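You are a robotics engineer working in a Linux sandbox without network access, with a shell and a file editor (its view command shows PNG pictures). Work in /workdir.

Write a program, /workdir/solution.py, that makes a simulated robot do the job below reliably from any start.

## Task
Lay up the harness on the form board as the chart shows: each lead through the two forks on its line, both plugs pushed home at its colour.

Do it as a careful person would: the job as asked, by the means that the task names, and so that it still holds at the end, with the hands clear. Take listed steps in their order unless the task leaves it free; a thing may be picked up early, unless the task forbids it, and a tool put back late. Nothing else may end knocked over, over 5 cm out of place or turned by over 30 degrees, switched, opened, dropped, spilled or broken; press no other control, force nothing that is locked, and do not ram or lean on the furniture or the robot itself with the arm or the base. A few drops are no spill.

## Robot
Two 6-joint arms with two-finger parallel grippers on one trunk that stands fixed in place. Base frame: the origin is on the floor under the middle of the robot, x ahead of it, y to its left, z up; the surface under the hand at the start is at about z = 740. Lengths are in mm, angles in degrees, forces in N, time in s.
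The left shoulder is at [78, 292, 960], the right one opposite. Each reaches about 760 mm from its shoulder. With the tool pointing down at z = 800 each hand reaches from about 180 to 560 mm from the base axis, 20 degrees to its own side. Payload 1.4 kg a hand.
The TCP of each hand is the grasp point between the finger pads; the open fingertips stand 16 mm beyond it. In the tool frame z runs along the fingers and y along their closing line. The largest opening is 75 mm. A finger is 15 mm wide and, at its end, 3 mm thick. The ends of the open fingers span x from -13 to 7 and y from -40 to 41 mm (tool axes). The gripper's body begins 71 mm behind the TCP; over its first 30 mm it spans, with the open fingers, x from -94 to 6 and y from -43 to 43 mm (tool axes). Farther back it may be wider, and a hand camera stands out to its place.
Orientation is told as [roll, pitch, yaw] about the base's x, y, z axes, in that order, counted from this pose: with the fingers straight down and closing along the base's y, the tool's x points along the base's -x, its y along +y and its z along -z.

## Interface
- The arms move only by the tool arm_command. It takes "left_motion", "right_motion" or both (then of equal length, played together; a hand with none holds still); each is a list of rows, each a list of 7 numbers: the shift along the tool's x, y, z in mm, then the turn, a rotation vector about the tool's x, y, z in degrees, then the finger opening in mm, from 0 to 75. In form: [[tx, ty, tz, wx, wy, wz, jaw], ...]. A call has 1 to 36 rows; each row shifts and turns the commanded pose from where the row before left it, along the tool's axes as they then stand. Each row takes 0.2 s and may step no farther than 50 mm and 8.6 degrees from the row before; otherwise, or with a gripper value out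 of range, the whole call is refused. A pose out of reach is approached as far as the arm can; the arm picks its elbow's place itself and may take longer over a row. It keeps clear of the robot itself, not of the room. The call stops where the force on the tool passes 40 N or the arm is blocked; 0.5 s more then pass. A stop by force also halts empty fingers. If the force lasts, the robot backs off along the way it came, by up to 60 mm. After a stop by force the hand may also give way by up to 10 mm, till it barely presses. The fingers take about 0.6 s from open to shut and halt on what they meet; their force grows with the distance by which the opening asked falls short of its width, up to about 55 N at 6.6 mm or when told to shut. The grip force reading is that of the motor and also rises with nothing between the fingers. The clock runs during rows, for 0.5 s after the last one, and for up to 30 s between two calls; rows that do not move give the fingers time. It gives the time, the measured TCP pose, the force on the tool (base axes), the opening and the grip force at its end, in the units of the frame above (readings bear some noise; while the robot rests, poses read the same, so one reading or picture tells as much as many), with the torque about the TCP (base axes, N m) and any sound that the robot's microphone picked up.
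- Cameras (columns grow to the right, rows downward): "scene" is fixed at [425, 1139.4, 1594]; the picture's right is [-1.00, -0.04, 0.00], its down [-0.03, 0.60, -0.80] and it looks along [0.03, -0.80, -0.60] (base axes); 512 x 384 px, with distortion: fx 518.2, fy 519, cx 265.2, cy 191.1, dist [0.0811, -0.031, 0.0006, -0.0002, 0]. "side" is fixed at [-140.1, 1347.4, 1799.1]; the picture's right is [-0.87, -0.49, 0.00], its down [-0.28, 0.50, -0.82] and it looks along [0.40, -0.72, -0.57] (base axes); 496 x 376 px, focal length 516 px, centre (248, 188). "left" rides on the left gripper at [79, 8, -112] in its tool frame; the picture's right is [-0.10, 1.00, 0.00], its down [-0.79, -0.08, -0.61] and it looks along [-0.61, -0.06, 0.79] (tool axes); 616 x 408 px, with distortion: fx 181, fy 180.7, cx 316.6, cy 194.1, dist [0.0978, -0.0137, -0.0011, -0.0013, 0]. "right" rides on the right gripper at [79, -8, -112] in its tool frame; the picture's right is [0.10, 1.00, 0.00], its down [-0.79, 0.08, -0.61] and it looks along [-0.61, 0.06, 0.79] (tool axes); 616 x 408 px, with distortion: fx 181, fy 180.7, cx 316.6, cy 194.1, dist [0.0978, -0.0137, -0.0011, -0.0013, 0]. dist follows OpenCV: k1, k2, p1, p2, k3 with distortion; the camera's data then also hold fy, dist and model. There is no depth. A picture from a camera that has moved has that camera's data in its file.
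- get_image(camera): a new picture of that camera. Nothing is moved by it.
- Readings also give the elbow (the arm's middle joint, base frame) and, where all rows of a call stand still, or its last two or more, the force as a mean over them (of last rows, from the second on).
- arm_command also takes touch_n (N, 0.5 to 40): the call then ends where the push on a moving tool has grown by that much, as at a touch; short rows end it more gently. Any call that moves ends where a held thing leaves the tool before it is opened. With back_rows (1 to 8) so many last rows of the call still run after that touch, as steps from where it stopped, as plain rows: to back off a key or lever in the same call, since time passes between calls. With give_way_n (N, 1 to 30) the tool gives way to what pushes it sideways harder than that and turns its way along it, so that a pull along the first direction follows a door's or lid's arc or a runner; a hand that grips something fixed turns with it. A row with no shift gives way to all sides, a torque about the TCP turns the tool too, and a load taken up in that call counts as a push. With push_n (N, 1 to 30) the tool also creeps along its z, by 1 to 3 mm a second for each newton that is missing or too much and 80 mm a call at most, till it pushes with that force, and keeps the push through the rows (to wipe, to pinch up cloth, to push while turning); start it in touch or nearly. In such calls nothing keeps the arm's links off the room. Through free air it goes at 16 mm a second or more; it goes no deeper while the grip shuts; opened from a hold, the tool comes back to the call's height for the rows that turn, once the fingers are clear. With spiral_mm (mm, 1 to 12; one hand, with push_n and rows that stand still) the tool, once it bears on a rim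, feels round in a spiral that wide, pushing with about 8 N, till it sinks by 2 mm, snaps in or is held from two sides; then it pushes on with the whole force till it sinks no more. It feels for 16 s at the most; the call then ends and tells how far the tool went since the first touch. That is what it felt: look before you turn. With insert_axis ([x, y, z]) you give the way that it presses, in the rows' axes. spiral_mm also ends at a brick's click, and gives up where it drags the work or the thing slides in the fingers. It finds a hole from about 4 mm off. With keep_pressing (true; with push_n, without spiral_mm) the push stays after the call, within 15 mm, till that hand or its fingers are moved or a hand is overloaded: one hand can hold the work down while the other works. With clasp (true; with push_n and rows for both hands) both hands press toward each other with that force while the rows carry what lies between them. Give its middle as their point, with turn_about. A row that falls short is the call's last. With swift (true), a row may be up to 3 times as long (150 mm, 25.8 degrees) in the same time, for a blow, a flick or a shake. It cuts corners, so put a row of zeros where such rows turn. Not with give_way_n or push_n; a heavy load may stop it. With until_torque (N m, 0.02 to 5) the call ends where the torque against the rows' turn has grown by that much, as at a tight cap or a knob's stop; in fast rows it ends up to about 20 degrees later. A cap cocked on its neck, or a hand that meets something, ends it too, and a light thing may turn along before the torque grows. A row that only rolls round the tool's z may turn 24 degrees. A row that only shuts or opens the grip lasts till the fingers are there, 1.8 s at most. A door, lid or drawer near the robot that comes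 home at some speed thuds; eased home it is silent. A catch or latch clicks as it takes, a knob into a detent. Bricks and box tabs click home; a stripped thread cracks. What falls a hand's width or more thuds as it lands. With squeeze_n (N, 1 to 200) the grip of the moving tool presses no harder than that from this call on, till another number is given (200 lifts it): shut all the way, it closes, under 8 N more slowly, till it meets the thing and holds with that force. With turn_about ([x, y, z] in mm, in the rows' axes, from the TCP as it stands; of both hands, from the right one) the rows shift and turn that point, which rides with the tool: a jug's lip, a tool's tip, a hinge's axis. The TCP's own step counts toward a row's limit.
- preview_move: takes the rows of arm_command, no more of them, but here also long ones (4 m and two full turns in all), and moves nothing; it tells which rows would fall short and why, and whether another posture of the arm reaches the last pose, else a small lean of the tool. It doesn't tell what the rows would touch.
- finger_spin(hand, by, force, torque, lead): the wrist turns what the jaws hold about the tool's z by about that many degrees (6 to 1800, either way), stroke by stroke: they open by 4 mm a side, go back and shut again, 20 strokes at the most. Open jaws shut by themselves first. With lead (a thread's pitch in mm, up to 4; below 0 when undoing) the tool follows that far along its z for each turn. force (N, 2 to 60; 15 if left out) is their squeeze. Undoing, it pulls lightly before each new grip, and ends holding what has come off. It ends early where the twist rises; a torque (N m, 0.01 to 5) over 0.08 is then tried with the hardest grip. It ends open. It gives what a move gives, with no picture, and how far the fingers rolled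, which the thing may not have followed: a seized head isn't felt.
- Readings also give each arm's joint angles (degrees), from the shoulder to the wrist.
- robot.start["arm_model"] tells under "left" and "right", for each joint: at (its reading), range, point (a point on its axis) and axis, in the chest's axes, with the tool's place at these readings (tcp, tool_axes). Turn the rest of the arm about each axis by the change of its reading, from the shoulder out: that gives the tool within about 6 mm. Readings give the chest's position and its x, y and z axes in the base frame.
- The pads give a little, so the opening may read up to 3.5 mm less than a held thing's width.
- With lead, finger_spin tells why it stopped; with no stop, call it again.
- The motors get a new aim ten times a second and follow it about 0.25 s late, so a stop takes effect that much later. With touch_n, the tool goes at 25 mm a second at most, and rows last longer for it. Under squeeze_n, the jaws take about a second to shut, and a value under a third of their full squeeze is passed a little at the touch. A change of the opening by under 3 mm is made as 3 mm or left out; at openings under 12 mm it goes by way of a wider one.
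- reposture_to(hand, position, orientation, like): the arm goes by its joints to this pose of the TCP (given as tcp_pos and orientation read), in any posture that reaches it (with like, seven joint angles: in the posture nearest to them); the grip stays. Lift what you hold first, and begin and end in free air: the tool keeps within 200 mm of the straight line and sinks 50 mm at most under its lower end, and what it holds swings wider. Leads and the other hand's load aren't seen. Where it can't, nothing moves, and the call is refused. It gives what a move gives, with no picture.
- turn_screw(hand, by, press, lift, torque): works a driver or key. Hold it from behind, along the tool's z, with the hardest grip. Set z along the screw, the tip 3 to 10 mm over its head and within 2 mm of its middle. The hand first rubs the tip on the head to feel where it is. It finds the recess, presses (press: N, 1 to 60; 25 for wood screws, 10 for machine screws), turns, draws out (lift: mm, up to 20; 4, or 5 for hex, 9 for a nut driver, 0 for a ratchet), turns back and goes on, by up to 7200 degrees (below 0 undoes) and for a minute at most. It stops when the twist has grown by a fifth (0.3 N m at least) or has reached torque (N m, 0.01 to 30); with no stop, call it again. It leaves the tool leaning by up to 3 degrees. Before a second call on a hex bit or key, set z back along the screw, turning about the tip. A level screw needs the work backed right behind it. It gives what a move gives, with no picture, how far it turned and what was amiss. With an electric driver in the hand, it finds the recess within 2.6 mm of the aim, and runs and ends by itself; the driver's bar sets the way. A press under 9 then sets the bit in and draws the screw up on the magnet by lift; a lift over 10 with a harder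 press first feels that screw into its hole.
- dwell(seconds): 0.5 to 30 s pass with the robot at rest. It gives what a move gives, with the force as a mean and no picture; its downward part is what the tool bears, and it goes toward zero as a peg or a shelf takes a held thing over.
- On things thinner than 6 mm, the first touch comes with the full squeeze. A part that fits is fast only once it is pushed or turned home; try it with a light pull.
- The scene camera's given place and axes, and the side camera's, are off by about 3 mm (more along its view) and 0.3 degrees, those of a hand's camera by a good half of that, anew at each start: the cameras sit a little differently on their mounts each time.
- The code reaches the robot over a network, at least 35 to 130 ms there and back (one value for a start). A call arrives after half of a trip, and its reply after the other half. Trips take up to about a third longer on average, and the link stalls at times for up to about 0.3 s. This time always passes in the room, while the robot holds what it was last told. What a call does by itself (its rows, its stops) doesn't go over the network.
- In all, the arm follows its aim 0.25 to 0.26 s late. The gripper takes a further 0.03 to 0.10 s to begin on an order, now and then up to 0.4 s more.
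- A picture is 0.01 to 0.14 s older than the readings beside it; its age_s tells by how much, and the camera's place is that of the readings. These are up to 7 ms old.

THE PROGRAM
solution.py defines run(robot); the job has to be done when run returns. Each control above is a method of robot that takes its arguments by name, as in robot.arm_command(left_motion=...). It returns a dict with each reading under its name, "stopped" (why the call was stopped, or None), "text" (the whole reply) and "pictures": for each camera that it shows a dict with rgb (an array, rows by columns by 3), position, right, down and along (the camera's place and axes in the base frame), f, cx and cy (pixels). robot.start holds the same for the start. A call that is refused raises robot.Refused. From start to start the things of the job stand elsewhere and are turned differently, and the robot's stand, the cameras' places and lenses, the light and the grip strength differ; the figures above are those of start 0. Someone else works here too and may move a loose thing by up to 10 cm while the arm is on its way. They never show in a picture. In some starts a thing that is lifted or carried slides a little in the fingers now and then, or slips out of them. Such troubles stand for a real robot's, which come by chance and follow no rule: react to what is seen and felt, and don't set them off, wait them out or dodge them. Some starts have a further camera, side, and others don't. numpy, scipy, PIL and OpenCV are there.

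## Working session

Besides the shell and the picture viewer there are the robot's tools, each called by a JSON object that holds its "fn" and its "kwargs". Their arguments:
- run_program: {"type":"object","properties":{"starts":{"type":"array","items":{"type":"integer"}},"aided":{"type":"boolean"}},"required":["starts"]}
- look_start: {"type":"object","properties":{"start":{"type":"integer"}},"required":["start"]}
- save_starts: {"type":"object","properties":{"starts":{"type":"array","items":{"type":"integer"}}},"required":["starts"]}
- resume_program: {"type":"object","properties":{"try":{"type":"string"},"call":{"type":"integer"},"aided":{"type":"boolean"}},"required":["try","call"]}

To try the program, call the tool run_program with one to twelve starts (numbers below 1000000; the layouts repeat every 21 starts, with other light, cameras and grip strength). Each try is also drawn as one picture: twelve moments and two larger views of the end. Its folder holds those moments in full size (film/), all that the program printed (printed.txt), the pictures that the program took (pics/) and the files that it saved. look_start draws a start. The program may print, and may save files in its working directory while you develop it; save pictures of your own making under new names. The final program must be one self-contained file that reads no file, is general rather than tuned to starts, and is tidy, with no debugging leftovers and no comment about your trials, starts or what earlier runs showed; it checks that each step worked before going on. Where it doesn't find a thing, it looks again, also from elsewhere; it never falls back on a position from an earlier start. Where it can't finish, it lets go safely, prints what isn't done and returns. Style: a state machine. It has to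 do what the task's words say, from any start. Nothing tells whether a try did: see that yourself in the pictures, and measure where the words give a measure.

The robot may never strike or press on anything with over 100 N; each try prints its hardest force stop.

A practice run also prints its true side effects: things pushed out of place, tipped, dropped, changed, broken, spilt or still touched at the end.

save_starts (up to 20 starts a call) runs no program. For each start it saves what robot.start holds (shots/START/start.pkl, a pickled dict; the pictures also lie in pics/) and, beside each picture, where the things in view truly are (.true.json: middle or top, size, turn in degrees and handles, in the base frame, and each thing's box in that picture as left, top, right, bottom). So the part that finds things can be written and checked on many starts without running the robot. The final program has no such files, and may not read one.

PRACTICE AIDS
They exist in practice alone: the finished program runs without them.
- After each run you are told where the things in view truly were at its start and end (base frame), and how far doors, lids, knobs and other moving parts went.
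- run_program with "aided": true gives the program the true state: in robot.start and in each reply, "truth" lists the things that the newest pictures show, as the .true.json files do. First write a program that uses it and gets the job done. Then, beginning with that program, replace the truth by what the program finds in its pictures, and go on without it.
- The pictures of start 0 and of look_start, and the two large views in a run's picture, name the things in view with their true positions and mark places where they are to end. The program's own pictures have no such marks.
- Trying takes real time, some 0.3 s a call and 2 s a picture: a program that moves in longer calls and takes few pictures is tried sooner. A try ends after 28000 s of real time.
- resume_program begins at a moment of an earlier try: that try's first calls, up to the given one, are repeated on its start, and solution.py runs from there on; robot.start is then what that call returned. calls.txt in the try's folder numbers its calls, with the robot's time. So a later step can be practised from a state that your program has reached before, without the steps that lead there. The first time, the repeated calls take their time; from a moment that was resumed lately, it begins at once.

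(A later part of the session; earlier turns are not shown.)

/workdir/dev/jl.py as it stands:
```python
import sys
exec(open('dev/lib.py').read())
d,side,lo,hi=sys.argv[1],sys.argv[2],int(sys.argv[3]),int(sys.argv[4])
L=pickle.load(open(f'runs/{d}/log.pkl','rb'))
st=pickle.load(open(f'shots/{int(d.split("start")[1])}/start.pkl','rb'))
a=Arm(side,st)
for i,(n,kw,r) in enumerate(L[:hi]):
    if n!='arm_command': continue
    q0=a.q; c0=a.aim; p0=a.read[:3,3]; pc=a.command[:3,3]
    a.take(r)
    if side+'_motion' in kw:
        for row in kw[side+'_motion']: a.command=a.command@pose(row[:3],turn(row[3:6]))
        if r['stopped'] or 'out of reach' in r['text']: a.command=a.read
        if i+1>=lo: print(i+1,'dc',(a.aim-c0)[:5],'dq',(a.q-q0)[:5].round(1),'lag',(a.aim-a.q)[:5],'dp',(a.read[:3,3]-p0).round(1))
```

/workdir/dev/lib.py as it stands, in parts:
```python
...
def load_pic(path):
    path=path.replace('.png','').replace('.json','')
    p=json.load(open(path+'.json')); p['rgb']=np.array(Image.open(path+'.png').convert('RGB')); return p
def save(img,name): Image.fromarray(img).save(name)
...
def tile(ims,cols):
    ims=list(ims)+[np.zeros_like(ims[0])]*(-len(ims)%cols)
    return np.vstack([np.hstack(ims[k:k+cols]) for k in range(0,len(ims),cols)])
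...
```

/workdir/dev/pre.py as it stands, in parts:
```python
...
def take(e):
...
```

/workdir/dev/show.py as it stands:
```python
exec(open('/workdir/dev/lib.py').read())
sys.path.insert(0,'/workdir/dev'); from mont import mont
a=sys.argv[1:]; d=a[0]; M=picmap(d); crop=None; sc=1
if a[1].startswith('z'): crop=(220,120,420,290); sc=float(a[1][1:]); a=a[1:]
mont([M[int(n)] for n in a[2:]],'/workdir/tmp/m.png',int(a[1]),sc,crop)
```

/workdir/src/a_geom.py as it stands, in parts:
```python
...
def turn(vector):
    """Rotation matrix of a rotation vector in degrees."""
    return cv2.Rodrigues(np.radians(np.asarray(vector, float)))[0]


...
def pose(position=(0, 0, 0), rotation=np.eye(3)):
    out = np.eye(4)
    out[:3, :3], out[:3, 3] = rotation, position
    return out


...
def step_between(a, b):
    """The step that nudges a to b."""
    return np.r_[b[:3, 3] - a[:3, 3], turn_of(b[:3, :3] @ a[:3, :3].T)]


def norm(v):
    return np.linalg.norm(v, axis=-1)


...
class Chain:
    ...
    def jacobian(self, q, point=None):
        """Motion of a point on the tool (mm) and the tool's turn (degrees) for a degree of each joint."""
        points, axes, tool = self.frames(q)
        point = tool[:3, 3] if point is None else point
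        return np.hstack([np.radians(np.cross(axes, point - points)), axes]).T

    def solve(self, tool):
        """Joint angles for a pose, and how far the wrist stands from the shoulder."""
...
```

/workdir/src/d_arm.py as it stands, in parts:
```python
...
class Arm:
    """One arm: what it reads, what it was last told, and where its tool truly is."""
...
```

{"fn": "run_program", "kwargs": {"starts": [0], "aided": true}}

```text
start 0: the program ran to its end; ended at 121 s after 124 calls; force stops 0; side effects: none; picture: runs/019_start0/film.png
truly, at the start (base frame, mm): red lead middle [383.0, 181.0, 743.0]; red plug middle [416.0, 424.0, 747.0], turned -8.0 degrees; red plug middle [350.0, -61.0, 747.0], turned 172.0 degrees; blue lead middle [689.0, -54.0, 743.0]; blue plug middle [744.0, 248.0, 747.0], turned -9.0 degrees; blue plug middle [648.0, -358.0, 747.0], turned 170.0 degrees; yellow lead middle [694.0, 65.0, 743.0]; yellow plug middle [698.0, 355.0, 747.0], turned -10.0 degrees; yellow plug middle [715.0, -224.0, 747.0], turned 167.0 degrees; green lead middle [379.0, -75.0, 743.0]; green plug middle [396.0, 160.0, 747.0], turned -4.0 degrees; green plug middle [361.0, -309.0, 747.0], turned 176.0 degrees
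truly, at the end (base frame, mm): red lead middle [383.0, 181.0, 743.0]; red plug middle [416.0, 424.0, 747.0], turned -8.0 degrees; red plug middle [350.0, -61.0, 747.0], turned 172.0 degrees; blue lead middle [689.0, -54.0, 743.0]; blue plug middle [744.0, 248.0, 747.0], turned -9.0 degrees; blue plug middle [648.0, -358.0, 747.0], turned 170.0 degrees; yellow lead middle [694.0, 65.0, 743.0]; yellow plug middle [698.0, 355.0, 747.0], turned -10.0 degrees; yellow plug middle [715.0, -224.0, 747.0], turned 167.0 degrees; green lead middle [379.0, -75.0, 743.0]; green plug middle [396.0, 160.0, 747.0], turned -4.0 degrees; green plug middle [361.0, -309.0, 747.0], turned 176.0 degrees; lay-up chart middle [885.0, 141.0, 830.0], turned -98.0 degrees
real 110
```

```bash
cd /workdir && cat runs/019_start0/trace.txt | sed 's/\. / /g; s/\.\]/]/g' | cut -c1-130; sed -n 1,40p runs/018_start15/trace.txt | cut -c1-170
```

```text
3 start cmd [-0  0 -0 -0  0 -0] q [ 2 -5  6 -1  1  1] dp [-2   1   1.4] t 7.8
4 weak cmd [ 0 -2  3 -2  0 -0] q [ 2 -5  6 -1  0  0] dp [-1.3  1   1.7] t 8.6
5 weak cmd [ 0 -3  6 -3 -0 -0] q [ 2 -6  7 -2  0  0] dp [-0.9  1   2 ] t 9.4
6 weak cmd [ 0 -5  9 -5  0 -0] q [ 2 -6  7 -1  0  0] dp [-0.6  1.2  1.7] t 10.2
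7 weak cmd [-0 -6 12 -7 -0 -0] q [ 2 -6  7 -2  0  0] dp [-0.1  1.4  1.8] t 11.0
8 weak cmd [ 0 -8 15 -8 -0 -0] q [ 2 -6  7 -2  0  0] dp [0.3 1.7 1.7] t 11.8
9 weak cmd [ -0  -9  18 -10  -0  -0] q [ 2 -6 10 -2  0  1] dp [-0.6  1.5  0.5] t 12.7
10 weak cmd [  0 -11  21 -12   0  -0] q [ 2 -6 10 -3  0  1] dp [-0.4  2   0.2] t 13.5
11 weak cmd [  0 -12  24 -13   0  -0] q [ 2 -6 11 -2  0  1] dp [-0.1  2.3  0.2] t 14.3
12 weak cmd [  0 -14  27 -15  -0  -0] q [ 1 -7 18 -6  0  0] dp [-0.8  0.7 -2.7] t 15.2
13 weak cmd [  0 -16  30 -16  -0  -0] q [ 2 -7 21 -8  0  0] dp [-1.4  1  -5 ] t 16.0
14 weak cmd [  0 -17  33 -18  -0  -0] q [ 2 -7 22 -8  0  0] dp [-1.3  1.1 -5.2] t 16.8
15 weak cmd [  0 -19  36 -20  -0  -0] q [ 2 -7 22 -8  0  0] dp [-0.9  1.3 -5.3] t 17.6
16 weak cmd [  0 -20  39 -21  -0  -0] q [  2  -9  34 -17   1   0] dp [-2.1  0.7 -8.1] t 18.5
17 weak cmd [  0 -22  42 -23  -0  -0] q [  2 -10  39 -20   0   0] dp [ -2.9   0.1 -10.2] t 19.3
18 weak cmd [  0 -20  39 -21  -0  -0] q [  1 -10  39 -20   0   0] dp [ -3.1  -0.4 -10.2] t 20.1
19 weak cmd [  0 -19  36 -20  -0  -0] q [  2 -10  39 -20   0   0] dp [ -3.6  -0.3 -10 ] t 20.9
20 weak cmd [ -0 -17  33 -18  -0  -0] q [  2 -10  39 -20   0   0] dp [-3.9 -0.5 -9.8] t 21.7
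21 weak cmd [  0 -16  30 -16  -0  -0] q [  2 -10  35 -19   0   0] dp [-3.1 -0.2 -8.2] t 22.5
22 weak cmd [  0 -14  27 -15  -0  -0] q [  2 -10  36 -20   0   0] dp [-3.5 -0.3 -7.9] t 23.4
23 weak cmd [ -0 -12  24 -13  -0  -0] q [  1  -9  35 -19   0   0] dp [-3.4 -1.2 -8.1] t 24.2
24 weak cmd [  0 -11  21 -12  -0  -0] q [  2 -10  31 -19   0   0] dp [-2.5  0.3 -5.6] t 25.0
25 weak cmd [ -0  -9  18 -10  -0  -0] q [  2 -10  31 -19   0   0] dp [-2.9  0  -5.3] t 25.8
26 weak cmd [ 0 -8 15 -8 -0 -0] q [  2 -10  30 -19   0   0] dp [-3.2 -0.2 -5.3] t 26.6
27 weak cmd [-0 -6 12 -7 -0 -0] q [ 2 -9 11 -5  0  0] dp [-0.1  1.6  3.1] t 27.6
28 weak cmd [ 0 -5  9 -5 -0 -0] q [ 1 -8 10 -4  0  0] dp [-0.4  1   2.9] t 28.4
29 weak cmd [-0 -3  6 -3 -0 -0] q [ 1 -8  8 -3  0  0] dp [-0.2  1.3  4.3] t 29.2
30 weak cmd [ 0 -2  3 -2 -0 -0] q [ 2 -7  4 -2  0  0] dp [0.4 1.9 5.1] t 30.1
31 weak cmd [-0  0 -0  0 -0 -0] q [ 2 -7  3 -2  0  0] dp [0.1 1.7 5.4] t 30.9
32 q3 cmd [ 0 -0  2  0 -0 -0] q [ 1 -7  3 -2  0  0] dp [0.7 1.9 6.1] t 31.7
33 q3 cmd [-0  0  3  0 -0 -0] q [ 1 -7  4 -3  0  0] dp [1.4 2  7.2] t 32.5
34 q3 cmd [ 0  0  4  0 -0 -0] q [ 2 -7  4  2  0  0] dp [0.2 1.8 6.9] t 33.3
35 q3 cmd [ 0 -0  6  0 -0 -0] q [ 2 -7  4  2  1  1] dp [0.6 2.4 7.7] t 34.1
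36 q3 cmd [-0  0  7  0 -0 -0] q [ 1 -7  8  0  0  0] dp [0.8 1.8 6.2] t 34.9
37 q3 cmd [ 0  0  9  0 -0 -0] q [ 1 -6  7  0  1  0] dp [1.4 1.3 7.3] t 35.7
38 q3 cmd [ 0  0 10  0 -0 -0] q [ 1 -4  5  5  0  0] dp [1.1 1.5 6.3] t 36.5
39 q3 cmd [-0  0 12  0 -0 -0] q [ 1 -5  6  5  0  0] dp [1.8 1.8 7.6] t 37.4
40 q3 cmd [-0 -0 14  0 -0 -0] q [ 1 -5  6  4  1  0] dp [2  2.7 8.4] t 38.2
41 q3 cmd [-0  0 15  0 -0 -0] q [ 1 -5  8  3  0  0] dp [2.2 2.6 8.1] t 39.0
42 q3 cmd [-0 -0 16  0 -0 -0] q [ 1 -4  9  4  1  0] dp [1.9 2.8 8.4] t 39.8
43 q3 cmd [-0  0 18  0 -0 -0] q [ 1 -5 10  4  1  0] dp [2.4 3.1 9 ] t 40.6
44 q3 cmd [-0 -0 19  0 -0 -0] q [ 2 -5 12  4  1  0] dp [2.3 2.9 8.4] t 41.4
45 q3 cmd [-0 -0 21  0 -0 -0] q [ 2 -4 15  4  1  0] dp [1.3 2.3 6.8] t 42.4
46 q3 cmd [-0  0 19  0 -0 -0] q [ 2 -3 13  6  1  0] dp [0.6 2.8 6.2] t 43.2
47 q3 cmd [-0  0 18  0 -0 -0] q [ 2 -3 13  5  0  0] dp [0.2 2  5 ] t 44.1
48 q3 cmd [-0 -0 16  0 -0 -0] q [ 2 -4 14  2  0  0] dp [0.8 2.1 5 ] t 44.9
49 q3 cmd [-0  0 15  0 -0 -0] q [ 2 -3 13  2  0  0] dp [0.1 2.1 3.9] t 45.7
50 q3 cmd [-0 -0 14  0 -0 -0] q [ 1 -3 12  2  0  0] dp [0.1 1.3 3.4] t 46.5
51 q3 cmd [-0  0 12  0 -0 -0] q [ 1 -3  7  2  0  0] dp [1.3 1.8 5.1] t 47.3
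52 q3 cmd [-0 -0 10  0 -0 -0] q [ 1 -3  7  3  0  0] dp [0.7 1.2 4 ] t 48.2
53 q3 cmd [-0  0  9  0 -0 -0] q [ 1 -2  6  3  0  0] dp [-0   1.1  3.1] t 49.0
54 q3 cmd [-0 -0  7  0 -0 -0] q [ 1 -3  7  1  0  0] dp [-0   1.1  2.6] t 49.8
55 q3 cmd [ 0  0  6  0 -0 -0] q [ 1 -2  6  2  0  0] dp [-0.6  1   1.9] t 50.6
56 q3 cmd [ 0  0  4  0 -0 -0] q [ 1 -3  6  1  0  0] dp [-1.1  0.7  1.4] t 51.4
57 q3 cmd [-0  0  3  0 -0 -0] q [ 1 -2  6  1  0  0] dp [-1.7  0.4  0.5] t 52.2
58 q3 cmd [ 0 -0  1  0 -0 -0] q [ 1 -2  3  3  0  0] dp [-1.2 -0.4  0.7] t 53.0
59 q3 cmd [-0 -0 -0  0 -0 -0] q [ 3 -3 -2  4  0  0] dp [-1.2  2.3  2.8] t 53.8
60 q4 cmd [-0 -0 -0  1 -0 -0] q [ 1 -3  0  2  0  0] dp [0.1 0.9 3 ] t 54.6
61 q4 cmd [-0  0 -0  2 -0 -0] q [ 1 -3  0  2  0  0] dp [-0.1  1.6  2.7] t 55.4
62 q4 cmd [-0  0 -0  4 -0 -0] q [ 1 -3  5  0  0  0] dp [-0.8  1.1  0.6] t 56.2
63 q4 cmd [-0  0 -0  5 -0 -0] q [ 1 -3  5  0  0  0] dp [-0.2  1.1  0.9] t 57.1
64 q4 cmd [-0 -0 -0  6 -0 -0] q [ 2 -3  4  3  0  0] dp [-0.8  1.2  0.7] t 57.9
65 q4 cmd [-0  0 -0  7 -0 -0] q [ 1 -3  5  2  0  0] dp [-0.2  0.5  0.7] t 58.7
66 q4 cmd [-0  0 -0  8 -0 -0] q [ 1 -3  5  3  0  0] dp [0.1 1.1 0.7] t 59.5
67 q4 cmd [ 0  0 -0 10 -0 -0] q [ 2 -1 -5 14  0  0] dp [0.2 2.1 3.2] t 60.3
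68 q4 cmd [ 0 -0 -0 11 -0 -0] q [ 2 -1 -5 13  0  0] dp [0.7 2.1 3.5] t 61.1
69 q4 cmd [-0  0 -0 12 -0 -0] q [ 2 -2 -4 13  0  0] dp [1  2.6 3.8] t 61.9
70 q4 cmd [ 0  0 -0 11 -0 -0] q [ 1 -1 -4 13  0  0] dp [0.8 1.5 3.5] t 62.7
71 q4 cmd [-0  0 -0 10 -0 -0] q [ 1 -1 -4 13  0  0] dp [0.4 1.3 3.2] t 63.5
72 q4 cmd [-0  0 -0  8 -0 -0] q [ 1 -2 -2  9  0  0] dp [0.6 1.5 2.8] t 64.3
73 q4 cmd [-0  0 -0  7 -0 -0] q [ 1 -2 -2  9  0  0] dp [0.2 1  2.8] t 65.2
74 q4 cmd [-0 -0 -0  6 -0 -0] q [ 1 -2 -2  9  0  0] dp [-0.3  1.4  2.3] t 66.0
75 q4 cmd [-0  0 -0  5 -0 -0] q [ 1 -2 -2  8  0  0] dp [-0.2  0.6  2.4] t 66.8
76 q4 cmd [-0  0 -0  4 -0 -0] q [ 1 -1 -2  8  0  0] dp [-0.8  0.9  1.8] t 67.6
77 q4 cmd [-0 -0 -0  2 -0 -0] q [ 1 -1 -3  9  0  0] dp [-1   0.7  1.7] t 68.5
78 q4 cmd [-0 -0 -0  1 -0 -0] q [ 2 -2 -1  2  1  0] dp [-0.2  2.1  2.7] t 69.3
79 q4 cmd [-0  0 -0  0 -0 -0] q [ 0 -1 -2  2  0  1] dp [0.1 0.4 1.8] t 70.1
80 q1 cmd [ 1 -0 -0  0 -0 -0] q [ 2 -2 -2  2  0  1] dp [-0.3  1.6  2.1] t 70.9
81 q1 cmd [ 2 -0 -0  0 -0 -0] q [ 1 -2 -1  2  0  0] dp [ 0.5 -0.7  2.3] t 71.7
82 q1 cmd [ 2  0 -0  0 -0 -0] q [ 3 -1 -2  2  0  0] dp [0.3 0.2 1.8] t 72.5
83 q1 cmd [ 3  0 -0  0 -0 -0] q [ 3 -2 -1  2  0  1] dp [ 0.4 -0.1  2.1] t 73.3
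84 q1 cmd [ 4  0 -0  0 -0 -0] q [ 3 -2 -1  2  0  1] dp [ 0.6 -0.6  2.1] t 74.1
85 q1 cmd [ 5  0 -0  0 -0 -0] q [ 3 -2 -1  2  0  1] dp [ 0.9 -1.4  2.1] t 75.0
86 q1 cmd [ 6 -0  0  0 -0 -0] q [ 3 -2 -1  1  0 -1] dp [ 1.5 -2   2.2] t 75.8
87 q1 cmd [ 6 -0 -0  0 -0 -0] q [ 4 -2 -1  1  0  0] dp [ 1.4 -1.8  2.1] t 76.6
88 q1 cmd [ 7 -0 -0  0 -0 -0] q [ 4 -2 -1  1  0  0] dp [ 1.8 -2.5  2.2] t 77.4
89 q1 cmd [ 8 -0 -0  0 -0 -0] q [ 4 -1 -1  1  0  0] dp [ 2.1 -3.2  2 ] t 78.2
90 q1 cmd [ 7 -0 -0  0 -0 -0] q [ 4 -1 -1  1  0 -1] dp [ 1.9 -2.5  2 ] t 79.0
91 q1 cmd [ 6 -0 -0  0 -0 -0] q [ 4 -1 -1  1  0 -1] dp [ 1.5 -1.7  2.1] t 79.8
92 q1 cmd [ 6 -0  0  0 -0 -0] q [ 4 -1 -2  1  0 -1] dp [ 1.2 -1   2.1] t 80.6
93 q1 cmd [ 5 -0 -0  0 -0 -0] q [ 4 -2 -1  1  0 -1] dp [ 0.9 -0.5  2.2] t 81.4
94 q1 cmd [ 4 -0 -0  0 -0 -0] q [ 4 -1 -1  1  0  0] dp [0.6 0.2 2.1] t 82.2
95 q1 cmd [ 3 -0 -0  0 -0 -0] q [ 2 -2 -1  1  0 -1] dp [ 1.1 -0.8  2.2] t 83.0
96 q1 cmd [ 2 -0 -0  0 -0 -0] q [ 3 -2 -1  1  0 -1] dp [0.4 0.6 2 ] t 83.8
97 q1 cmd [ 2 -0  0  0 -0 -0] q [ 3 -2 -1  1  0 -1] dp [0  1.3 2 ] t 84.6
98 q1 cmd [ 1 -0 -0  0 -0 -0] q [ 3 -1 -2  1  0  0] dp [-0.2  1.7  1.8] t 85.5
99 q1 cmd [-0 -0 -0  0 -0 -0] q [ 2 -1 -2  1  0 -1] dp [-0.2  1.8  1.9] t 86.3
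100 same cmd [-0 -0 -0  0 -0 -0] q [-1 -6 -8  0 -3 -3] dp [ 4.5  2.6 10.6] t 88.3
101 same cmd [-0 -0 -0  0 -0 -0] q [ -2  -6 -11   1  -6  -5] dp [ 6   3.1 12 ] t 90.3
102 same cmd [ 0  0 -0  0 -0 -0] q [-1 -6 -5  2 -4 -3] dp [2.9 1  8 ] t 92.3
103 same cmd [ 0  0 -0  0 -0 -0] q [ -2 -12   5  -9  -4  -3] dp [3.4 1.1 9.9] t 94.3
104 back cmd [-10 -22 -20 -15 -15 -15] q [ -5 -12  -7 -12 -13 -12] dp [ -9.2  -0.2 -18.6] t 95.5
105 fore cmd [ 0  0 -0  0 -0 -0] q [ -2 -10  -4  -4  -2  -1] dp [ 5.6  1.5 13 ] t 96.5
106 hold cmd [ 0  0 -0  0 -0 -0] q [ -2 -10  -3  -4  -2  -2] dp [ 5.3  1.6 12.8] t 97.7
107 back cmd [-10 -22 -20 -15 -15 -15] q [ -6  -9 -27  -6 -11 -12] dp [ -3.4   1.7 -10.1] t 98.9
108 fore cmd [ 0  0 -0  0 -0 -0] q [ -3  -6 -16  -1  -4  -3] dp [ 8.4  3.2 14.8] t 99.7
109 hold cmd [ 0  0 -0  0 -0 -0] q [ -3  -4 -16  -1  -4  -3] dp [ 8.1  3  13.4] t 100.9
110 back cmd [-10 -22 -20 -15 -15 -15] q [ -6  -5 -25  -5 -11 -11] dp [ -5.8   0.4 -16.6] t 102.1
111 fore cmd [ 0  0 -0  0 -0 -0] q [-1 -4 -9 -3 -1 -2] dp [5.9 2.3 9.7] t 103.0
112 hold cmd [ 0  0 -0  0 -0 -0] q [ 0 -4 -9 -2  0 -2] dp [4.9 2.7 9.6] t 104.2
113 back cmd [-10 -22 -20 -15 -15 -15] q [ -5  -7 -13 -10 -11 -11] dp [ -8.6  -0.2 -20.1] t 105.4
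114 fore cmd [ 0  0 -0  0 -0 -0] q [ -1  -9 -11   3  -2  -3] dp [ 5.6  2.4 14.7] t 106.2
115 hold cmd [ 0  0 -0  0 -0 -0] q [ -1  -8 -10   3  -2  -3] dp [ 5.2  2.2 13.5] t 107.4
116 back3 cmd [-30 -66 -60 -45 -45 -45] q [-30 -36 -79 -27 -44 -42] dp [ -0.7  -0.9 -23.4] t 109.0
117 fore cmd [ 0 -0 -0  0 -0 -0] q [ -3 -13   2  -6  -4  -5] dp [ 4.5  0.3 11.7] t 110.6
118 hold cmd [ 0 -0 -0  0 -0 -0] q [ -3 -13   2  -6  -4  -5] dp [ 4.3  0.4 11.7] t 111.8
119 back3 cmd [-30 -66 -60 -45 -45 -45] q [-28 -50 -63 -41 -42 -42] dp [ -1.5   1  -16.2] t 113.4
120 fore cmd [ 0 -0 -0  0 -0 -0] q [-3 -9 -5 -6 -4 -5] dp [ 6.7  1.6 12.4] t 115.0
121 hold cmd [ 0 -0 -0  0 -0 -0] q [-3 -9 -5 -6 -3 -5] dp [ 6.5  1.6 12.2] t 116.3
122 back3 cmd [-30 -66 -60 -45 -45 -45] q [-27 -43 -71 -33 -39 -43] dp [ -1.8   0.3 -19.8] t 117.9
123 fore cmd [ 0 -0 -0  0 -0 -0] q [ -2  -4 -14   1  -2  -4] dp [ 7.1  1.7 12.3] t 119.5
124 hold cmd [ 0 -0 -0  0 -0 -0] q [ -2  -4 -14   2  -2  -4] dp [ 7   1.7 11.9] t 120.7
end green 0
6 sight gA (181, 193) 0.70  err [-0.7 -0.8  0.5] y0 p-0
8 sight gA (180, 193) 0.72  err [-1.  -0.8  0.5] y0 p-0
8 ~ [ -3.8 -62.1 -89.1  -1.2  -0.7   1.4]
9 ~ [ -3.9 -61.9 -89.2  -1.2  -0.7   1.4]
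11 ~ [  -2.2  -61.7 -106.1   -1.2   -0.7    1.4]
12 ~ [  -2.2  -61.6 -106.2   -1.1   -0.7    1.4]
17 shut gA (190, 208) 0.59 boot [-67.8 -13.3 108.2] [ 7.7 -3.7 -0.8] w 0.0 err [-0.8 -0.4  0.5] y-0 p-1 [0.3 0.8 0.1]
19 ~ [   1.8  -71.3 -101.7   -3.8   -2.5    0.1]
20 ~ [  1.4 -66.7 -98.8  -3.4  -1.8  -0.5]
25 shut gA (188, 199) 0.45 boot [-75.2 -19.3  94.2] [ 6.9 -6.8 10.1] w 0.0 err [-3.9 -1.9  0.5] y-10 p-1 [-0.7  0.6  0.3]
27 pick green 0 True 10/0 False
30 sight gA (185, 193) 0.70  err [-0.6 -0.7  0.5] y-0 p-1
32 sight gA (184, 192) 0.72  err [-0.4 -1.1  0.5] y-1 p-1
32 ~ [  2.7 -75.2 -71.7  -6.4  -3.5  -1.4]
33 ~ [  2.2 -75.  -71.8  -6.3  -3.5  -1.5]
35 ~ [  3.9 -75.  -89.   -6.2  -3.5  -1.5]
36 ~ [  3.9 -75.  -89.   -6.2  -3.5  -1.5]
41 shut gA (202, 212) 0.57 boot [-79.7  -5.3  91.6] [ 6.3 -7.8 -0.3] w 0.0 err [ 0.2 -0.3  0.5] y0 p-2 [-1.2  1.9 -0.8]
43 ~ [  7.  -78.4 -93.2  -7.5  -4.2  -0.2]
44 ~ [  4.8 -73.3 -93.5  -6.6  -3.5  -0. ]
49 shut gA (198, 210) 0.40 boot [-79.3 -14.7  96. ] [ 6.  -8.5  8.4] w 0.0 err [-3.3 -2.   0.5] y-8 p-2 [-1.4  0.  -0.5]
51 pick green 0 True 10/0 False
54 sight gA (188, 197) 0.79  err [-1.  -1.   0.5] y1 p-2
56 sight gA (190, 198) 0.74  err [-1.  -0.8  0.5] y1 p-2
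56 ~ [  5.3 -76.6 -75.3  -7.1  -3.7   0.9]
57 ~ [  5.4 -76.4 -75.4  -7.   -3.8   0.8]
59 ~ [  7.  -76.5 -92.4  -7.   -3.8   0.8]
60 ~ [  6.9 -76.4 -92.4  -7.   -3.8   0.8]
65 shut gA (205, 216) 0.56 boot [-80.7  -1.3  96.8] [ 6.2 -8.3 -2.3] w 0.0 err [-0.1 -1.2  0.5] y2 p-2 [-0.4 -0.1  0.2]
67 ~ [ 11.8 -80.7 -93.2  -8.5  -4.7   2. ]
68 ~ [  9.3 -75.7 -94.6  -7.7  -4.1   1.8]
73 shut gA (214, 223) 0.64 boot [-86.1  -1.7  92.7] [ 6.3 -9.7 -0.2] w 0.0 err [-0.7 -1.2  0.5] y0 p-3 [ 0.4 -0.6  0.4]
75 ~ [ 10.3 -83.1 -92.4  -9.2  -4.5  -0.1]
76 ~ [  7.2 -75.8 -90.4  -7.9  -3.4  -0.1]
81 shut gA (224, 234) 0.75 boot [-88.6   3.   86.4] [  6.1 -10.2  -0.5] w 0.0 err [-0.5 -1.9  0.5] y0 p-3 [-0.8  0.   0.8]
83 ~ [ 12.7 -85.4 -87.7 -10.   -4.4   0. ]
84 ~ [ 11.3 -81.1 -86.3  -9.2  -3.9   0. ]
87 pick green 0 True 10/0 False
```

```bash
cd /workdir && python3 - <<'E'
import pickle
L=pickle.load(open('runs/018_start15/log.pkl','rb'))
for i in (4,6,8): print(i+1,L[i][0],L[i][2]['stopped'],'\n',[l for l in L[i][2]['text'].split('\n') if 'reach' in l or 'meet' in l or 'row' in l], [k for k in L[i][2] if not k.startswith(('left_','right_'))])
L=pickle.load(open('runs/018_start10/log.pkl','rb'))
for i,l in enumerate(L):
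    if l[0]=='get_image': print(i+1,[(t['centre'],t.get('yaw'),t.get('tilt')) for t in l[2]['truth'] if t['name']=='red plug'])
E
python3 dev/show.py 018_start10 3 7 22 39 62 68 74; cp tmp/m.png tmp/m2.png; python3 dev/show.py 018_start3 z2 3 88 99 110
```

```text
5 arm_command None 
 ['left hand out of reach, approached as far as the arm can: row 1 (row 1: the arm would meet the other arm; short by 21.0 mm and 1.0 degrees)'] ['stopped', 'text', 'time', 'left hand out of reach, approached as far as the arm can', "left joints allow a turn about the tool's z of", 'chest position', 'chest axes', 'truth']
7 arm_command None 
 ['left hand out of reach, approached as far as the arm can: row 1 (row 1: the arm would meet the other arm; short by 21.0 mm and 1.0 degrees)'] ['stopped', 'text', 'time', 'left hand out of reach, approached as far as the arm can', "left joints allow a turn about the tool's z of", 'chest position', 'chest axes', 'truth']
9 arm_command None 
 ['left hand out of reach, approached as far as the arm can: row 1 (row 1: the arm would meet the other arm; short by 12.0 mm and 1.0 degrees)'] ['stopped', 'text', 'time', 'left hand out of reach, approached as far as the arm can', "left joints allow a turn about the tool's z of", 'chest position', 'chest axes', 'truth']
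1 [([352.0, 432.0, 747.0], 2.0, 90), ([373.0, -57.0, 747.0], -178.0, 90)]
3 [([352.0, 432.0, 747.0], 2.0, 90), ([373.0, -57.0, 747.0], -178.0, 90)]
5 [([352.0, 432.0, 747.0], 2.0, 90), ([373.0, -57.0, 747.0], -178.0, 90)]
7 [([352.0, 432.0, 747.0], 2.0, 90), ([373.0, -57.0, 747.0], -178.0, 90)]
14 [([348.0, 434.0, 747.0], 2.0, 90), ([373.0, -55.0, 747.0], -178.0, 90)]
22 [([341.0, 439.0, 748.0], 4.0, 90), ([373.0, -50.0, 747.0], -178.0, 90)]
29 [([336.0, 443.0, 747.0], 6.0, 90), ([373.0, -45.0, 747.0], -178.0, 90)]
37 [([338.0, 444.0, 747.0], 5.0, 90), ([373.0, -45.0, 747.0], -178.0, 90)]
39 [([338.0, 444.0, 747.0], 5.0, 90), ([373.0, -45.0, 747.0], -178.0, 90)]
47 [([331.0, 446.0, 748.0], 7.0, 90), ([373.0, -42.0, 747.0], -178.0, 90)]
55 [([325.0, 447.0, 747.0], 7.0, 90), ([373.0, -40.0, 747.0], -178.0, 90)]
62 [([319.0, 451.0, 746.0], 14.0, 87), ([372.0, -36.0, 747.0], -178.0, 90)]
66 [([315.0, 450.0, 744.0], 13.0, 86), ([372.0, -36.0, 747.0], -178.0, 90)]
68 [([315.0, 450.0, 744.0], 13.0, 86), ([372.0, -36.0, 747.0], -178.0, 90)]
74 [([318.0, -360.0, 10.0], -91.0, 90), ([238.0, 124.0, 10.0], -77.0, 90)]
```

View /workdir/tmp/m2.png

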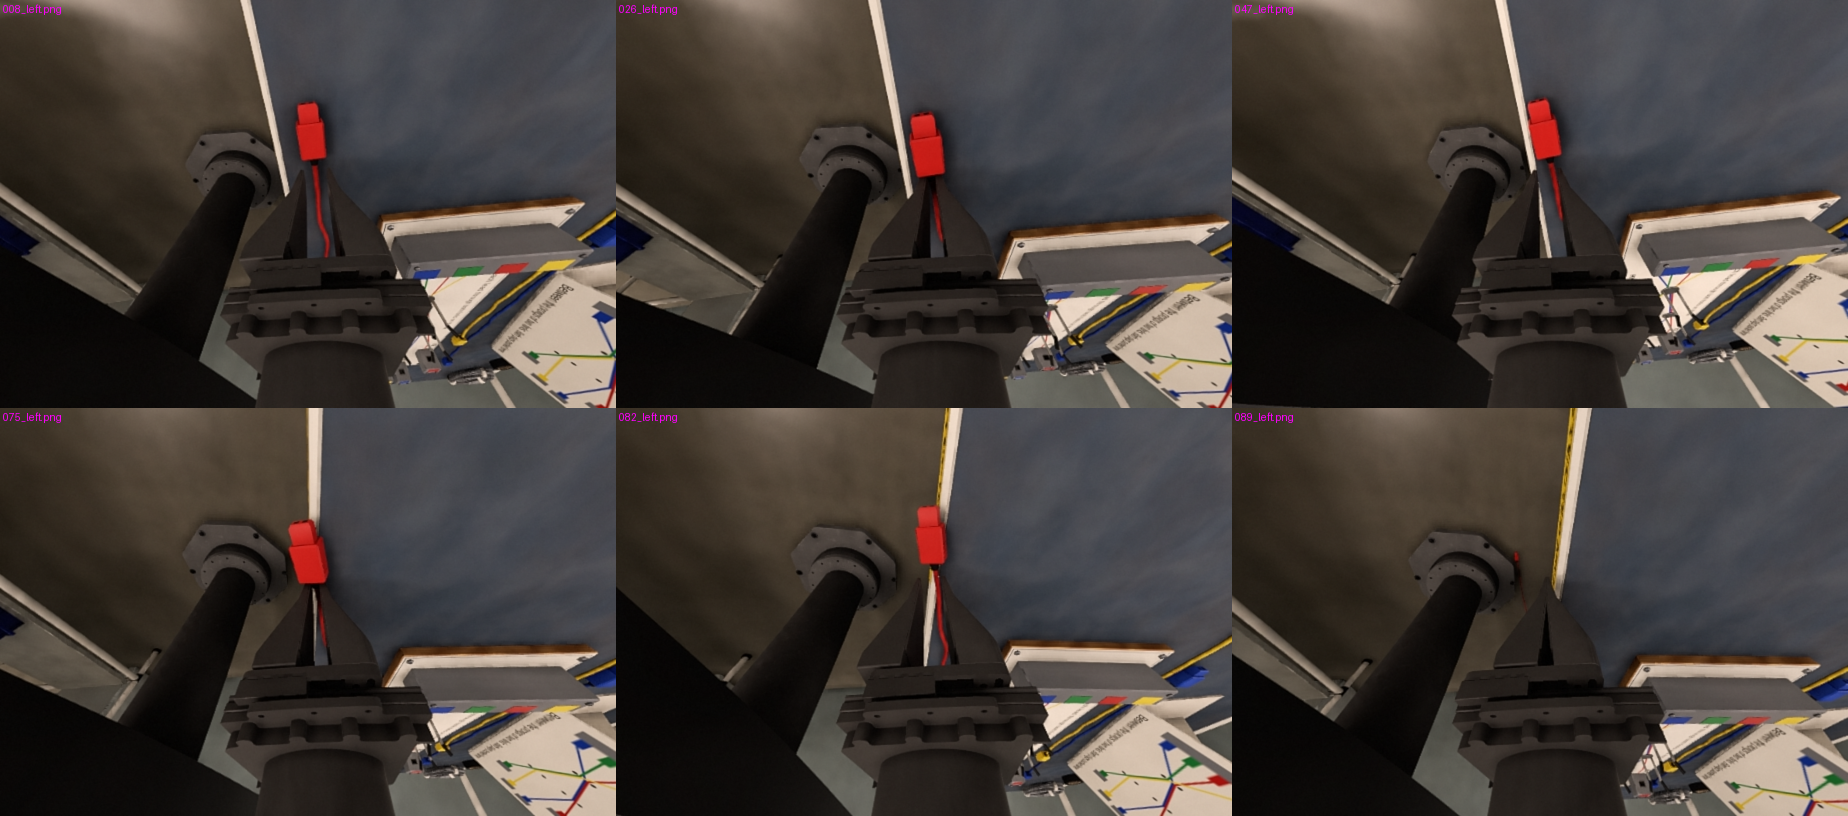

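View /workdir/tmp/m.png

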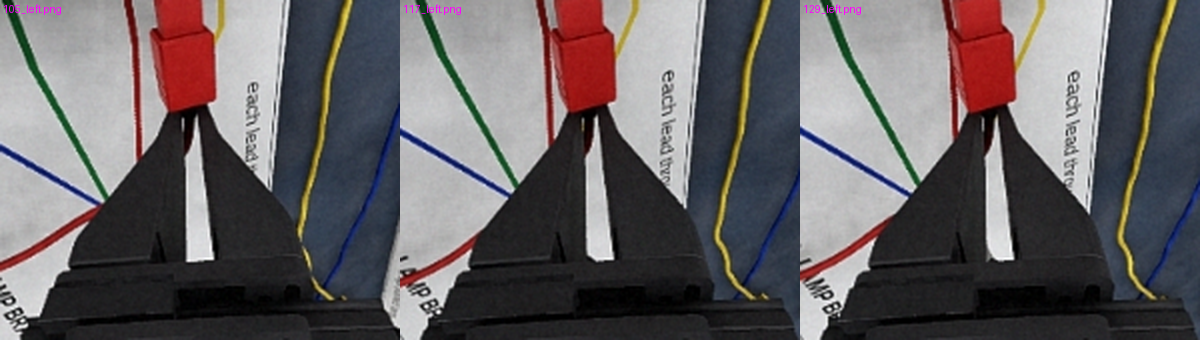

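```bash
cd /workdir && python3 - <<'E'
import pickle,glob,collections
c=collections.Counter()
for f in sorted(glob.glob('runs/01[0-8]_start*/log.pkl')):
    L=pickle.load(open(f,'rb'))
    for i,l in enumerate(L):
        if not isinstance(l,(tuple,list)) or len(l)<3 or not isinstance(l[2],dict): continue
        r=l[2]
        for line in r.get('text','').split('\n'):
            k=line.split(':')[0]
            if not k.startswith(('left_','right_','time','chest')) and 'joints allow' not in k: c[k[:60]]+=1
        if r.get('stopped'): print(f[5:17],i+1,r['stopped'][:90],[r[s+'_contact_force'] for s in('left','right') if s+'_motion' in l[1]])
print(c)
E
python3 dev/jl.py 016_start0 right 388 396; python3 dev/jl.py 016_start0 right 414 420
```

```text
011_start0/l 117 stopped in row 5 (left hand): the arm was blocked; the commanded pose is now the measured  [[-0.5, -3.0, -0.3]]
013_start0/l 63 stopped in row 5 (left hand): the arm was blocked; the commanded pose is now the measured  [[-1.5, -2.5, 1.3]]
013_start0/l 75 stopped in row 3 (right hand): the force on the tool passed its limit at 44 N (the reading [[-0.1, -0.3, 1.5]]
015_start1/l 35 stopped in row 8 (right hand): the arm was blocked; the commanded pose is now the measured [[0.7, 0.2, -0.4], [-1.0, -0.3, -1.1]]
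016_start0/l 395 stopped in row 6 (right hand): the arm was blocked; the commanded pose is now the measured [[-1.2, 1.0, 0.1]]
016_start0/l 419 stopped in row 6 (right hand): the arm was blocked; the commanded pose is now the measured [[-0.8, 0.8, -0.6]]
016_start0/l 478 stopped in row 5 (right hand): the arm was blocked (hand on something outside); the comman [[2.0, 0.5, 0.5]]
016_start0/l 479 stopped in row 5 (right hand): the arm was blocked (hand on something outside); the comman [[-1.1, -0.5, 2.9]]
016_start0/l 480 stopped in row 5 (right hand): the arm was blocked (hand on something outside); the comman [[1.2, 0.7, 0.5]]
016_start0/l 486 stopped in row 6 (right hand): the arm was blocked (hand on something outside); the comman [[-2.6, -0.3, 2.5]]
016_start0/l 487 stopped in row 5 (right hand): the arm was blocked (hand on something outside); the comman [[-1.4, -1.0, 3.3]]
016_start14/ 382 stopped in row 3 (right hand): the force on the tool passed its limit at 40 N (the reading [[0.7, 0.4, -0.1]]
016_start3/l 27 stopped in row 1 (left hand): the force on the tool passed its limit at 40 N (the readings [[-0.6, 0.0, 1.5]]
016_start3/l 91 stopped in row 6 (left hand): the arm was blocked; the commanded pose is now the measured  [[0.9, -1.0, -0.8]]
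016_start3/l 129 stopped in row 7 (right hand): the arm was blocked; the commanded pose is now the measured [[-1.9, 0.8, 1.7]]
016_start3/l 177 stopped in row 7 (right hand): the arm was blocked; the commanded pose is now the measured [[-0.2, 0.7, -0.7]]
016_start3/l 276 stopped in row 6 (left hand): the arm was blocked; the commanded pose is now the measured  [[-1.0, 0.2, 0.3]]
016_start3/l 300 stopped in row 3 (left hand): the arm was blocked; the commanded pose is now the measured  [[-0.8, -2.1, -0.4]]
016_start3/l 491 stopped in row 3 (left hand): the force on the tool passed its limit at 40 N (the readings [[0.5, 0.0, 2.2]]
016_start3/l 492 stopped in row 6 (left hand): the arm was blocked (hand on something outside); the command [[-2.6, 1.6, 2.5]]
016_start3/l 493 stopped in row 5 (left hand): the arm was blocked (hand on something outside); the command [[-1.7, 1.9, 0.6]]
016_start3/l 499 stopped in row 6 (left hand): the arm was blocked (hand on something outside); the command [[-2.9, 1.1, 2.3]]
016_start3/l 500 stopped in row 5 (left hand): the force on the tool passed its limit at 40 N (the readings [[0.8, -0.5, 0.0]]
016_start3/l 501 stopped in row 5 (left hand): the force on the tool passed its limit at 40 N (the readings [[3.4, -2.1, -0.8]]
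016_start9/l 311 stopped in row 15 (left hand): the arm was blocked; the commanded pose is now the measured [[-1.1, 0.1, -0.7]]
016_start9/l 327 stopped in row 1 (right hand): the force on the tool passed its limit at 40 N (the reading [[0.0, -0.5, -0.7]]
Counter({'taken': 1128, 'stops so far': 760, 'left hand out of reach, approached as far as the arm can': 37, 'heard': 9, 'right hand out of reach, approached as far as the arm can': 9, 'the right tool went since the first touch': 6, 'stopped in row 5 (left hand)': 5, 'stopped in row 5 (right hand)': 4, 'stopped in row 6 (left hand)': 4, 'stopped in row 6 (right hand)': 3, 'stopped in row 3 (right hand)': 2, 'stopped in row 7 (right hand)': 2, 'stopped in row 3 (left hand)': 2, 'stopped in row 8 (right hand)': 1, 'stopped in row 1 (left hand)': 1, 'stopped in row 15 (left hand)': 1, 'stopped in row 1 (right hand)': 1, 'the left forearm leant on something, up to 4 N': 1})
388 dc [-0.18 -0.   -0.07  0.51 -0.03] dq [-0.3  0.2 -0.4  0.3 -0.1] lag [-0.25  0.86 -0.7   0.09 -0.2 ] dp [ 1.6 -2.4  0. ]
389 dc [ 0.46 -0.   -0.07  0.14  0.76] dq [0.1 0.  0.  0.  0.1] lag [ 0.11  0.86 -0.77  0.24  0.46] dp [-0.5  1.3  0. ]
391 dc [-4.32  0.43  1.41  4.68  8.93] dq [-0.9  0.2 -0.2  0.8  1. ] lag [-3.31  1.09  0.84  4.12  8.39] dp [  1.  -11.   -0.3]
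393 dc [ 0.27  0.   -0.   -0.42 -0.  ] dq [-0.6  0.3 -0.6  1.  -0.6] lag [-2.44  0.79  1.44  2.69  8.99] dp [ 0.2 -4.  -1. ]
395 dc [  1.89  -0.95  -1.16  -3.37 -11.33] dq [-0.5 -0.2  0.3 -0.7 -2.3] lag [-0.04  0.05 -0.02  0.02 -0.04] dp [ 0.9  2.  -1.7]
415 dc [-4.67  1.71  0.75  5.64  9.6 ] dq [-1.7 -0.1  0.6  0.4  0.9] lag [-3.63  0.32  0.75  3.73  4.85] dp [  0.5 -18.2  -1. ]
417 dc [ 0.27 -0.    0.   -0.42  0.  ] dq [-0.5  0.  -0.1  0.2 -1.3] lag [-2.86  0.32  0.85  3.11  6.15] dp [-0.1 -1.1 -1.3]
419 dc [ 2.07 -0.71 -0.1  -4.4  -9.27] dq [-0.8 -0.4  0.8 -1.3 -3.2] lag [ 0.02  0.01 -0.05  0.01  0.07] dp [ 1.2  2.7 -1.1]
```

```bash
cd /workdir && cat > tmp/a.py <<'E'
exec(open('dev/lib.py').read())
for d in ('011_start0','016_start0','016_start3','016_start14','016_start9','012_start0','010_start0'):
    L=pickle.load(open(f'runs/{d}/log.pkl','rb'))
    for i,l in enumerate(L):
        r=l[2]
        for line in r['text'].split('\n'):
            if line.startswith(('heard','the left forearm')): print(d,i+1,line,r.get('heard'))
print([l for l in L[-1][2]['text'].split('\n') if l.startswith('stops')])
for d in ('016_start0','016_start3','016_start14'):
    L=pickle.load(open(f'runs/{d}/log.pkl','rb'))
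    st=pickle.load(open(f'shots/{int(d.split("start")[1])}/start.pkl','rb'))
    A=[Arm(s,st) for s in ('left','right')]
    for i,(n,kw,r) in enumerate(L):
        if n!='arm_command': continue
        for a in A:
            p0=a.read; a.take(r)
            if a.side+'_motion' in kw:
                cs=[]
                for row in kw[a.side+'_motion']: a.command=a.command@pose(row[:3],turn(row[3:6])); cs.append(a.command)
                if r['stopped'] and 'blocked;' in r['stopped']:
                    k=int(r['stopped'].split()[3]); print(d,i+1,'BLOCK row',k,len(cs),[int(norm(step_between(p0,c)[:3])) for c in cs],[int(norm(step_between(p0,c)[3:])) for c in cs],(a.chain.solve(cs[k-1])[0]-a.chain.solve(p0)[0]).round(0))
                elif norm(a.force)>15: print(d,i+1,'ok F',a.force,len(cs),[int(norm(step_between(a.read,c)[:3])) for c in cs],(a.aim-a.q).round(0))
                if r['stopped'] or 'out of reach' in r['text']: a.command=a.read
E
python3 tmp/a.py
```

```text
016_start0 180 heard: snap snap
016_start0 355 heard: snap snap
016_start3 177 heard: snap snap
016_start3 298 heard: snap snap
016_start14 196 heard: snap snap
010_start0 58 heard: snap snap
[]
016_start0 180 ok F [  0.9 -22.8  -2.2] 7 [48, 62, 76, 90, 104, 117, 117] [-7.  1.  1.  6. 22. -0.]
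016_start0 182 ok F [  1.2 -29.3  -3.2] 4 [126, 137, 149, 149] [-9.  1.  1.  7. 27. -0.]
016_start0 204 ok F [  0.1 -15.    0.3] 6 [7, 23, 40, 57, 73, 73] [-4.  1. -0.  3. 14. -0.]
016_start0 353 ok F [  0.8 -20.9   0.2] 7 [51, 64, 78, 91, 105, 118, 118] [-7.  1.  2.  7. 22. -0.]
016_start0 355 ok F [  0.5 -30.5   1.1] 3 [128, 144, 144] [-8.  1.  2.  8. 27. -0.]
016_start0 379 ok F [  1.9 -21.9  -3.5] 3 [84, 101, 101] [-6.  0.  1.  5. 20. -1.]
016_start0 395 BLOCK row 6 6 [74, 95, 115, 134, 153, 153] [15, 19, 23, 27, 30, 30] [-9.  2.  3. 10. 24. -0.]
016_start0 419 BLOCK row 6 6 [69, 89, 110, 130, 149, 149] [13, 17, 20, 24, 28, 28] [-9.  1.  2. 11. 21.  0.]
016_start3 25 ok F [-5.7 -3.1 14.1] 3 [7, 8, 8] [-1.  1. -0. -3. -1. -1.]
016_start3 26 ok F [-7.9 -4.  15.1] 3 [10, 12, 12] [-1.  2. -0. -4. -1. -2.]
016_start3 91 BLOCK row 6 6 [78, 99, 119, 139, 158, 158] [14, 18, 22, 26, 30, 30] [-9.  2.  3. 16. 21. -1.]
016_start3 129 BLOCK row 7 7 [83, 101, 118, 135, 152, 169, 169] [15, 18, 22, 25, 28, 31, 31] [-10.   2.   2.   8.  25.  -0.]
016_start3 177 BLOCK row 7 7 [63, 81, 99, 116, 134, 151, 151] [11, 14, 17, 20, 23, 26, 26] [-9.  1.  2.  7. 21. -0.]
016_start3 276 BLOCK row 6 6 [63, 83, 103, 121, 140, 140] [10, 14, 18, 22, 25, 25] [-8. -0.  5. 15. 16. -2.]
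016_start3 298 ok F [ -0.2 -24.8  -1.2] 6 [58, 77, 96, 114, 132, 132] [-8.  2.  2. 15. 17. -0.]
016_start3 300 BLOCK row 3 3 [151, 169, 169] [29, 33, 33] [-10.   2.   3.  19.  23.  -0.]
016_start3 322 ok F [  0.9 -22.7   1.4] 6 [37, 56, 75, 93, 111, 111] [-7.  2.  2. 12. 13. -0.]
016_start3 324 ok F [ -1.1 -28.3   1.6] 3 [127, 145, 145] [-9.  2.  2. 16. 18. -1.]
016_start3 346 ok F [ -1.7 -20.   -2.7] 6 [29, 49, 68, 87, 105, 105] [-6.  1.  2. 11. 13. -0.]
016_start3 348 ok F [  0.6 -29.1  -2.2] 3 [121, 140, 140] [-8.  1.  2. 15. 18. -0.]
016_start14 180 ok F [  0.8 -22.5  -0.8] 7 [58, 73, 87, 102, 116, 130, 130] [-8.  1.  2.  9. 22. -0.]
016_start14 196 ok F [ 0.2 22.9  1.8] 6 [60, 80, 98, 117, 135, 135] [-6.  1.  3. 17. 19.  1.]
016_start14 198 ok F [ 1.5 29.6  1.4] 3 [149, 166, 166] [-8.  2.  4. 22. 24.  0.]
```

```bash
cd /workdir && cat > tmp/a.py <<'E'
exec(open('dev/lib.py').read())
rows=[]
for d in ('016_start0','016_start3','016_start14','018_start0','018_start1','018_start3','018_start9','018_start12','018_start14'):
    L=pickle.load(open(f'runs/{d}/log.pkl','rb')); EV={e[0]:e for e in pickle.load(open(f'runs/{d}/ev.pkl','rb')) if e[1]=='nose'}
    st=pickle.load(open(f'shots/{int(d.split("start")[1])}/start.pkl','rb'))
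    A=[Arm(s,st) for s in ('left','right')]; ref=None; R=[]
    for i,(n,kw,r) in enumerate(L):
        if n=='arm_command':
            for a in A:
                a.take(r)
                if a.side+'_motion' in kw:
                    for row in kw[a.side+'_motion']: a.command=a.command@pose(row[:3],turn(row[3:6]))
                    if r['stopped'] or 'out of reach' in r['text']: a.command=a.read
        if i+1 in EV:
            e=EV[i+1]; a=A[e[3]]; lag=a.aim-a.q; dif=step_between(a.read,e[5])
            if norm(a.force)<2.5: ref=(dif,lag,e[2:4],a.read)
            elif ref and ref[2]==e[2:4] and norm(dif-ref[0])<20 and norm(a.force)>6:
                J=a.chain.jacobian(a.q); tq=(lag-ref[1])
                R.append((J*tq,dif-ref[0]))
    if R:
        W=np.array([1,1,1,4,4,4])
        M=np.vstack([r[0]*W[:,None] for r in R]); y=np.concatenate([r[1]*W for r in R])
        G=np.c_[M[:,:3].sum(1),M[:,3:].sum(1)]
        x=np.linalg.lstsq(G,y,rcond=None)[0]; x6=np.linalg.solve(M.T@M+30*np.eye(6),M.T@y)
        print(d,len(R),'big,wrist',x,'each',x6,'rms',np.std(y-G@x).round(2),np.std(y).round(2))
E
python3 tmp/a.py
```

```text
016_start0 39 big,wrist [-0.1  -0.05] each [-0.13 -0.05  0.04 -0.07 -0.04 -0.  ] rms 1.65 3.04
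016_start3 27 big,wrist [-0.05 -0.03] each [-0.06 -0.05 -0.01 -0.02 -0.03  0.01] rms 1.94 2.55
016_start14 20 big,wrist [-0.1  -0.04] each [-0.1  -0.12 -0.03 -0.04 -0.04  0.12] rms 1.6 3.04
018_start0 12 big,wrist [-0.1  -0.04] each [-0.11 -0.04 -0.04 -0.03 -0.05  0.04] rms 0.73 2.01
018_start1 12 big,wrist [-0.07 -0.08] each [-0.1  -0.01 -0.07 -0.09 -0.05  0.02] rms 0.52 1.84
018_start3 12 big,wrist [-0.07 -0.06] each [-0.08 -0.05 -0.08 -0.07 -0.06 -0.  ] rms 0.31 1.71
018_start9 12 big,wrist [-0.07 -0.06] each [-0.07 -0.05 -0.05 -0.11 -0.05  0.01] rms 0.37 1.36
018_start12 12 big,wrist [-0.09 -0.06] each [-0.13 -0.03 -0.08 -0.06 -0.06 -0.06] rms 0.68 1.75
018_start14 9 big,wrist [-0.12 -0.06] each [-0.13 -0.05 -0.14 -0.08 -0.04  0.08] rms 0.58 2.27
```

```bash
cd /workdir && cat > tmp/a.py <<'E'
exec(open('dev/lib.py').read())
ims=[]
for i in (0,1,9,10):
  for s in ('left','right'):
    p=load_pic(f'shots/{i}/pics/000_{s}'); ims.append(cv2.resize(np.clip(p['rgb'][150:290,190:450].astype(float)*1.8,0,255).astype(np.uint8),None,fx=2.4,fy=2.4,interpolation=cv2.INTER_CUBIC))
save(tile(ims,2),'tmp/m.png')
E
python3 tmp/a.py
```

```text
(no output)
```

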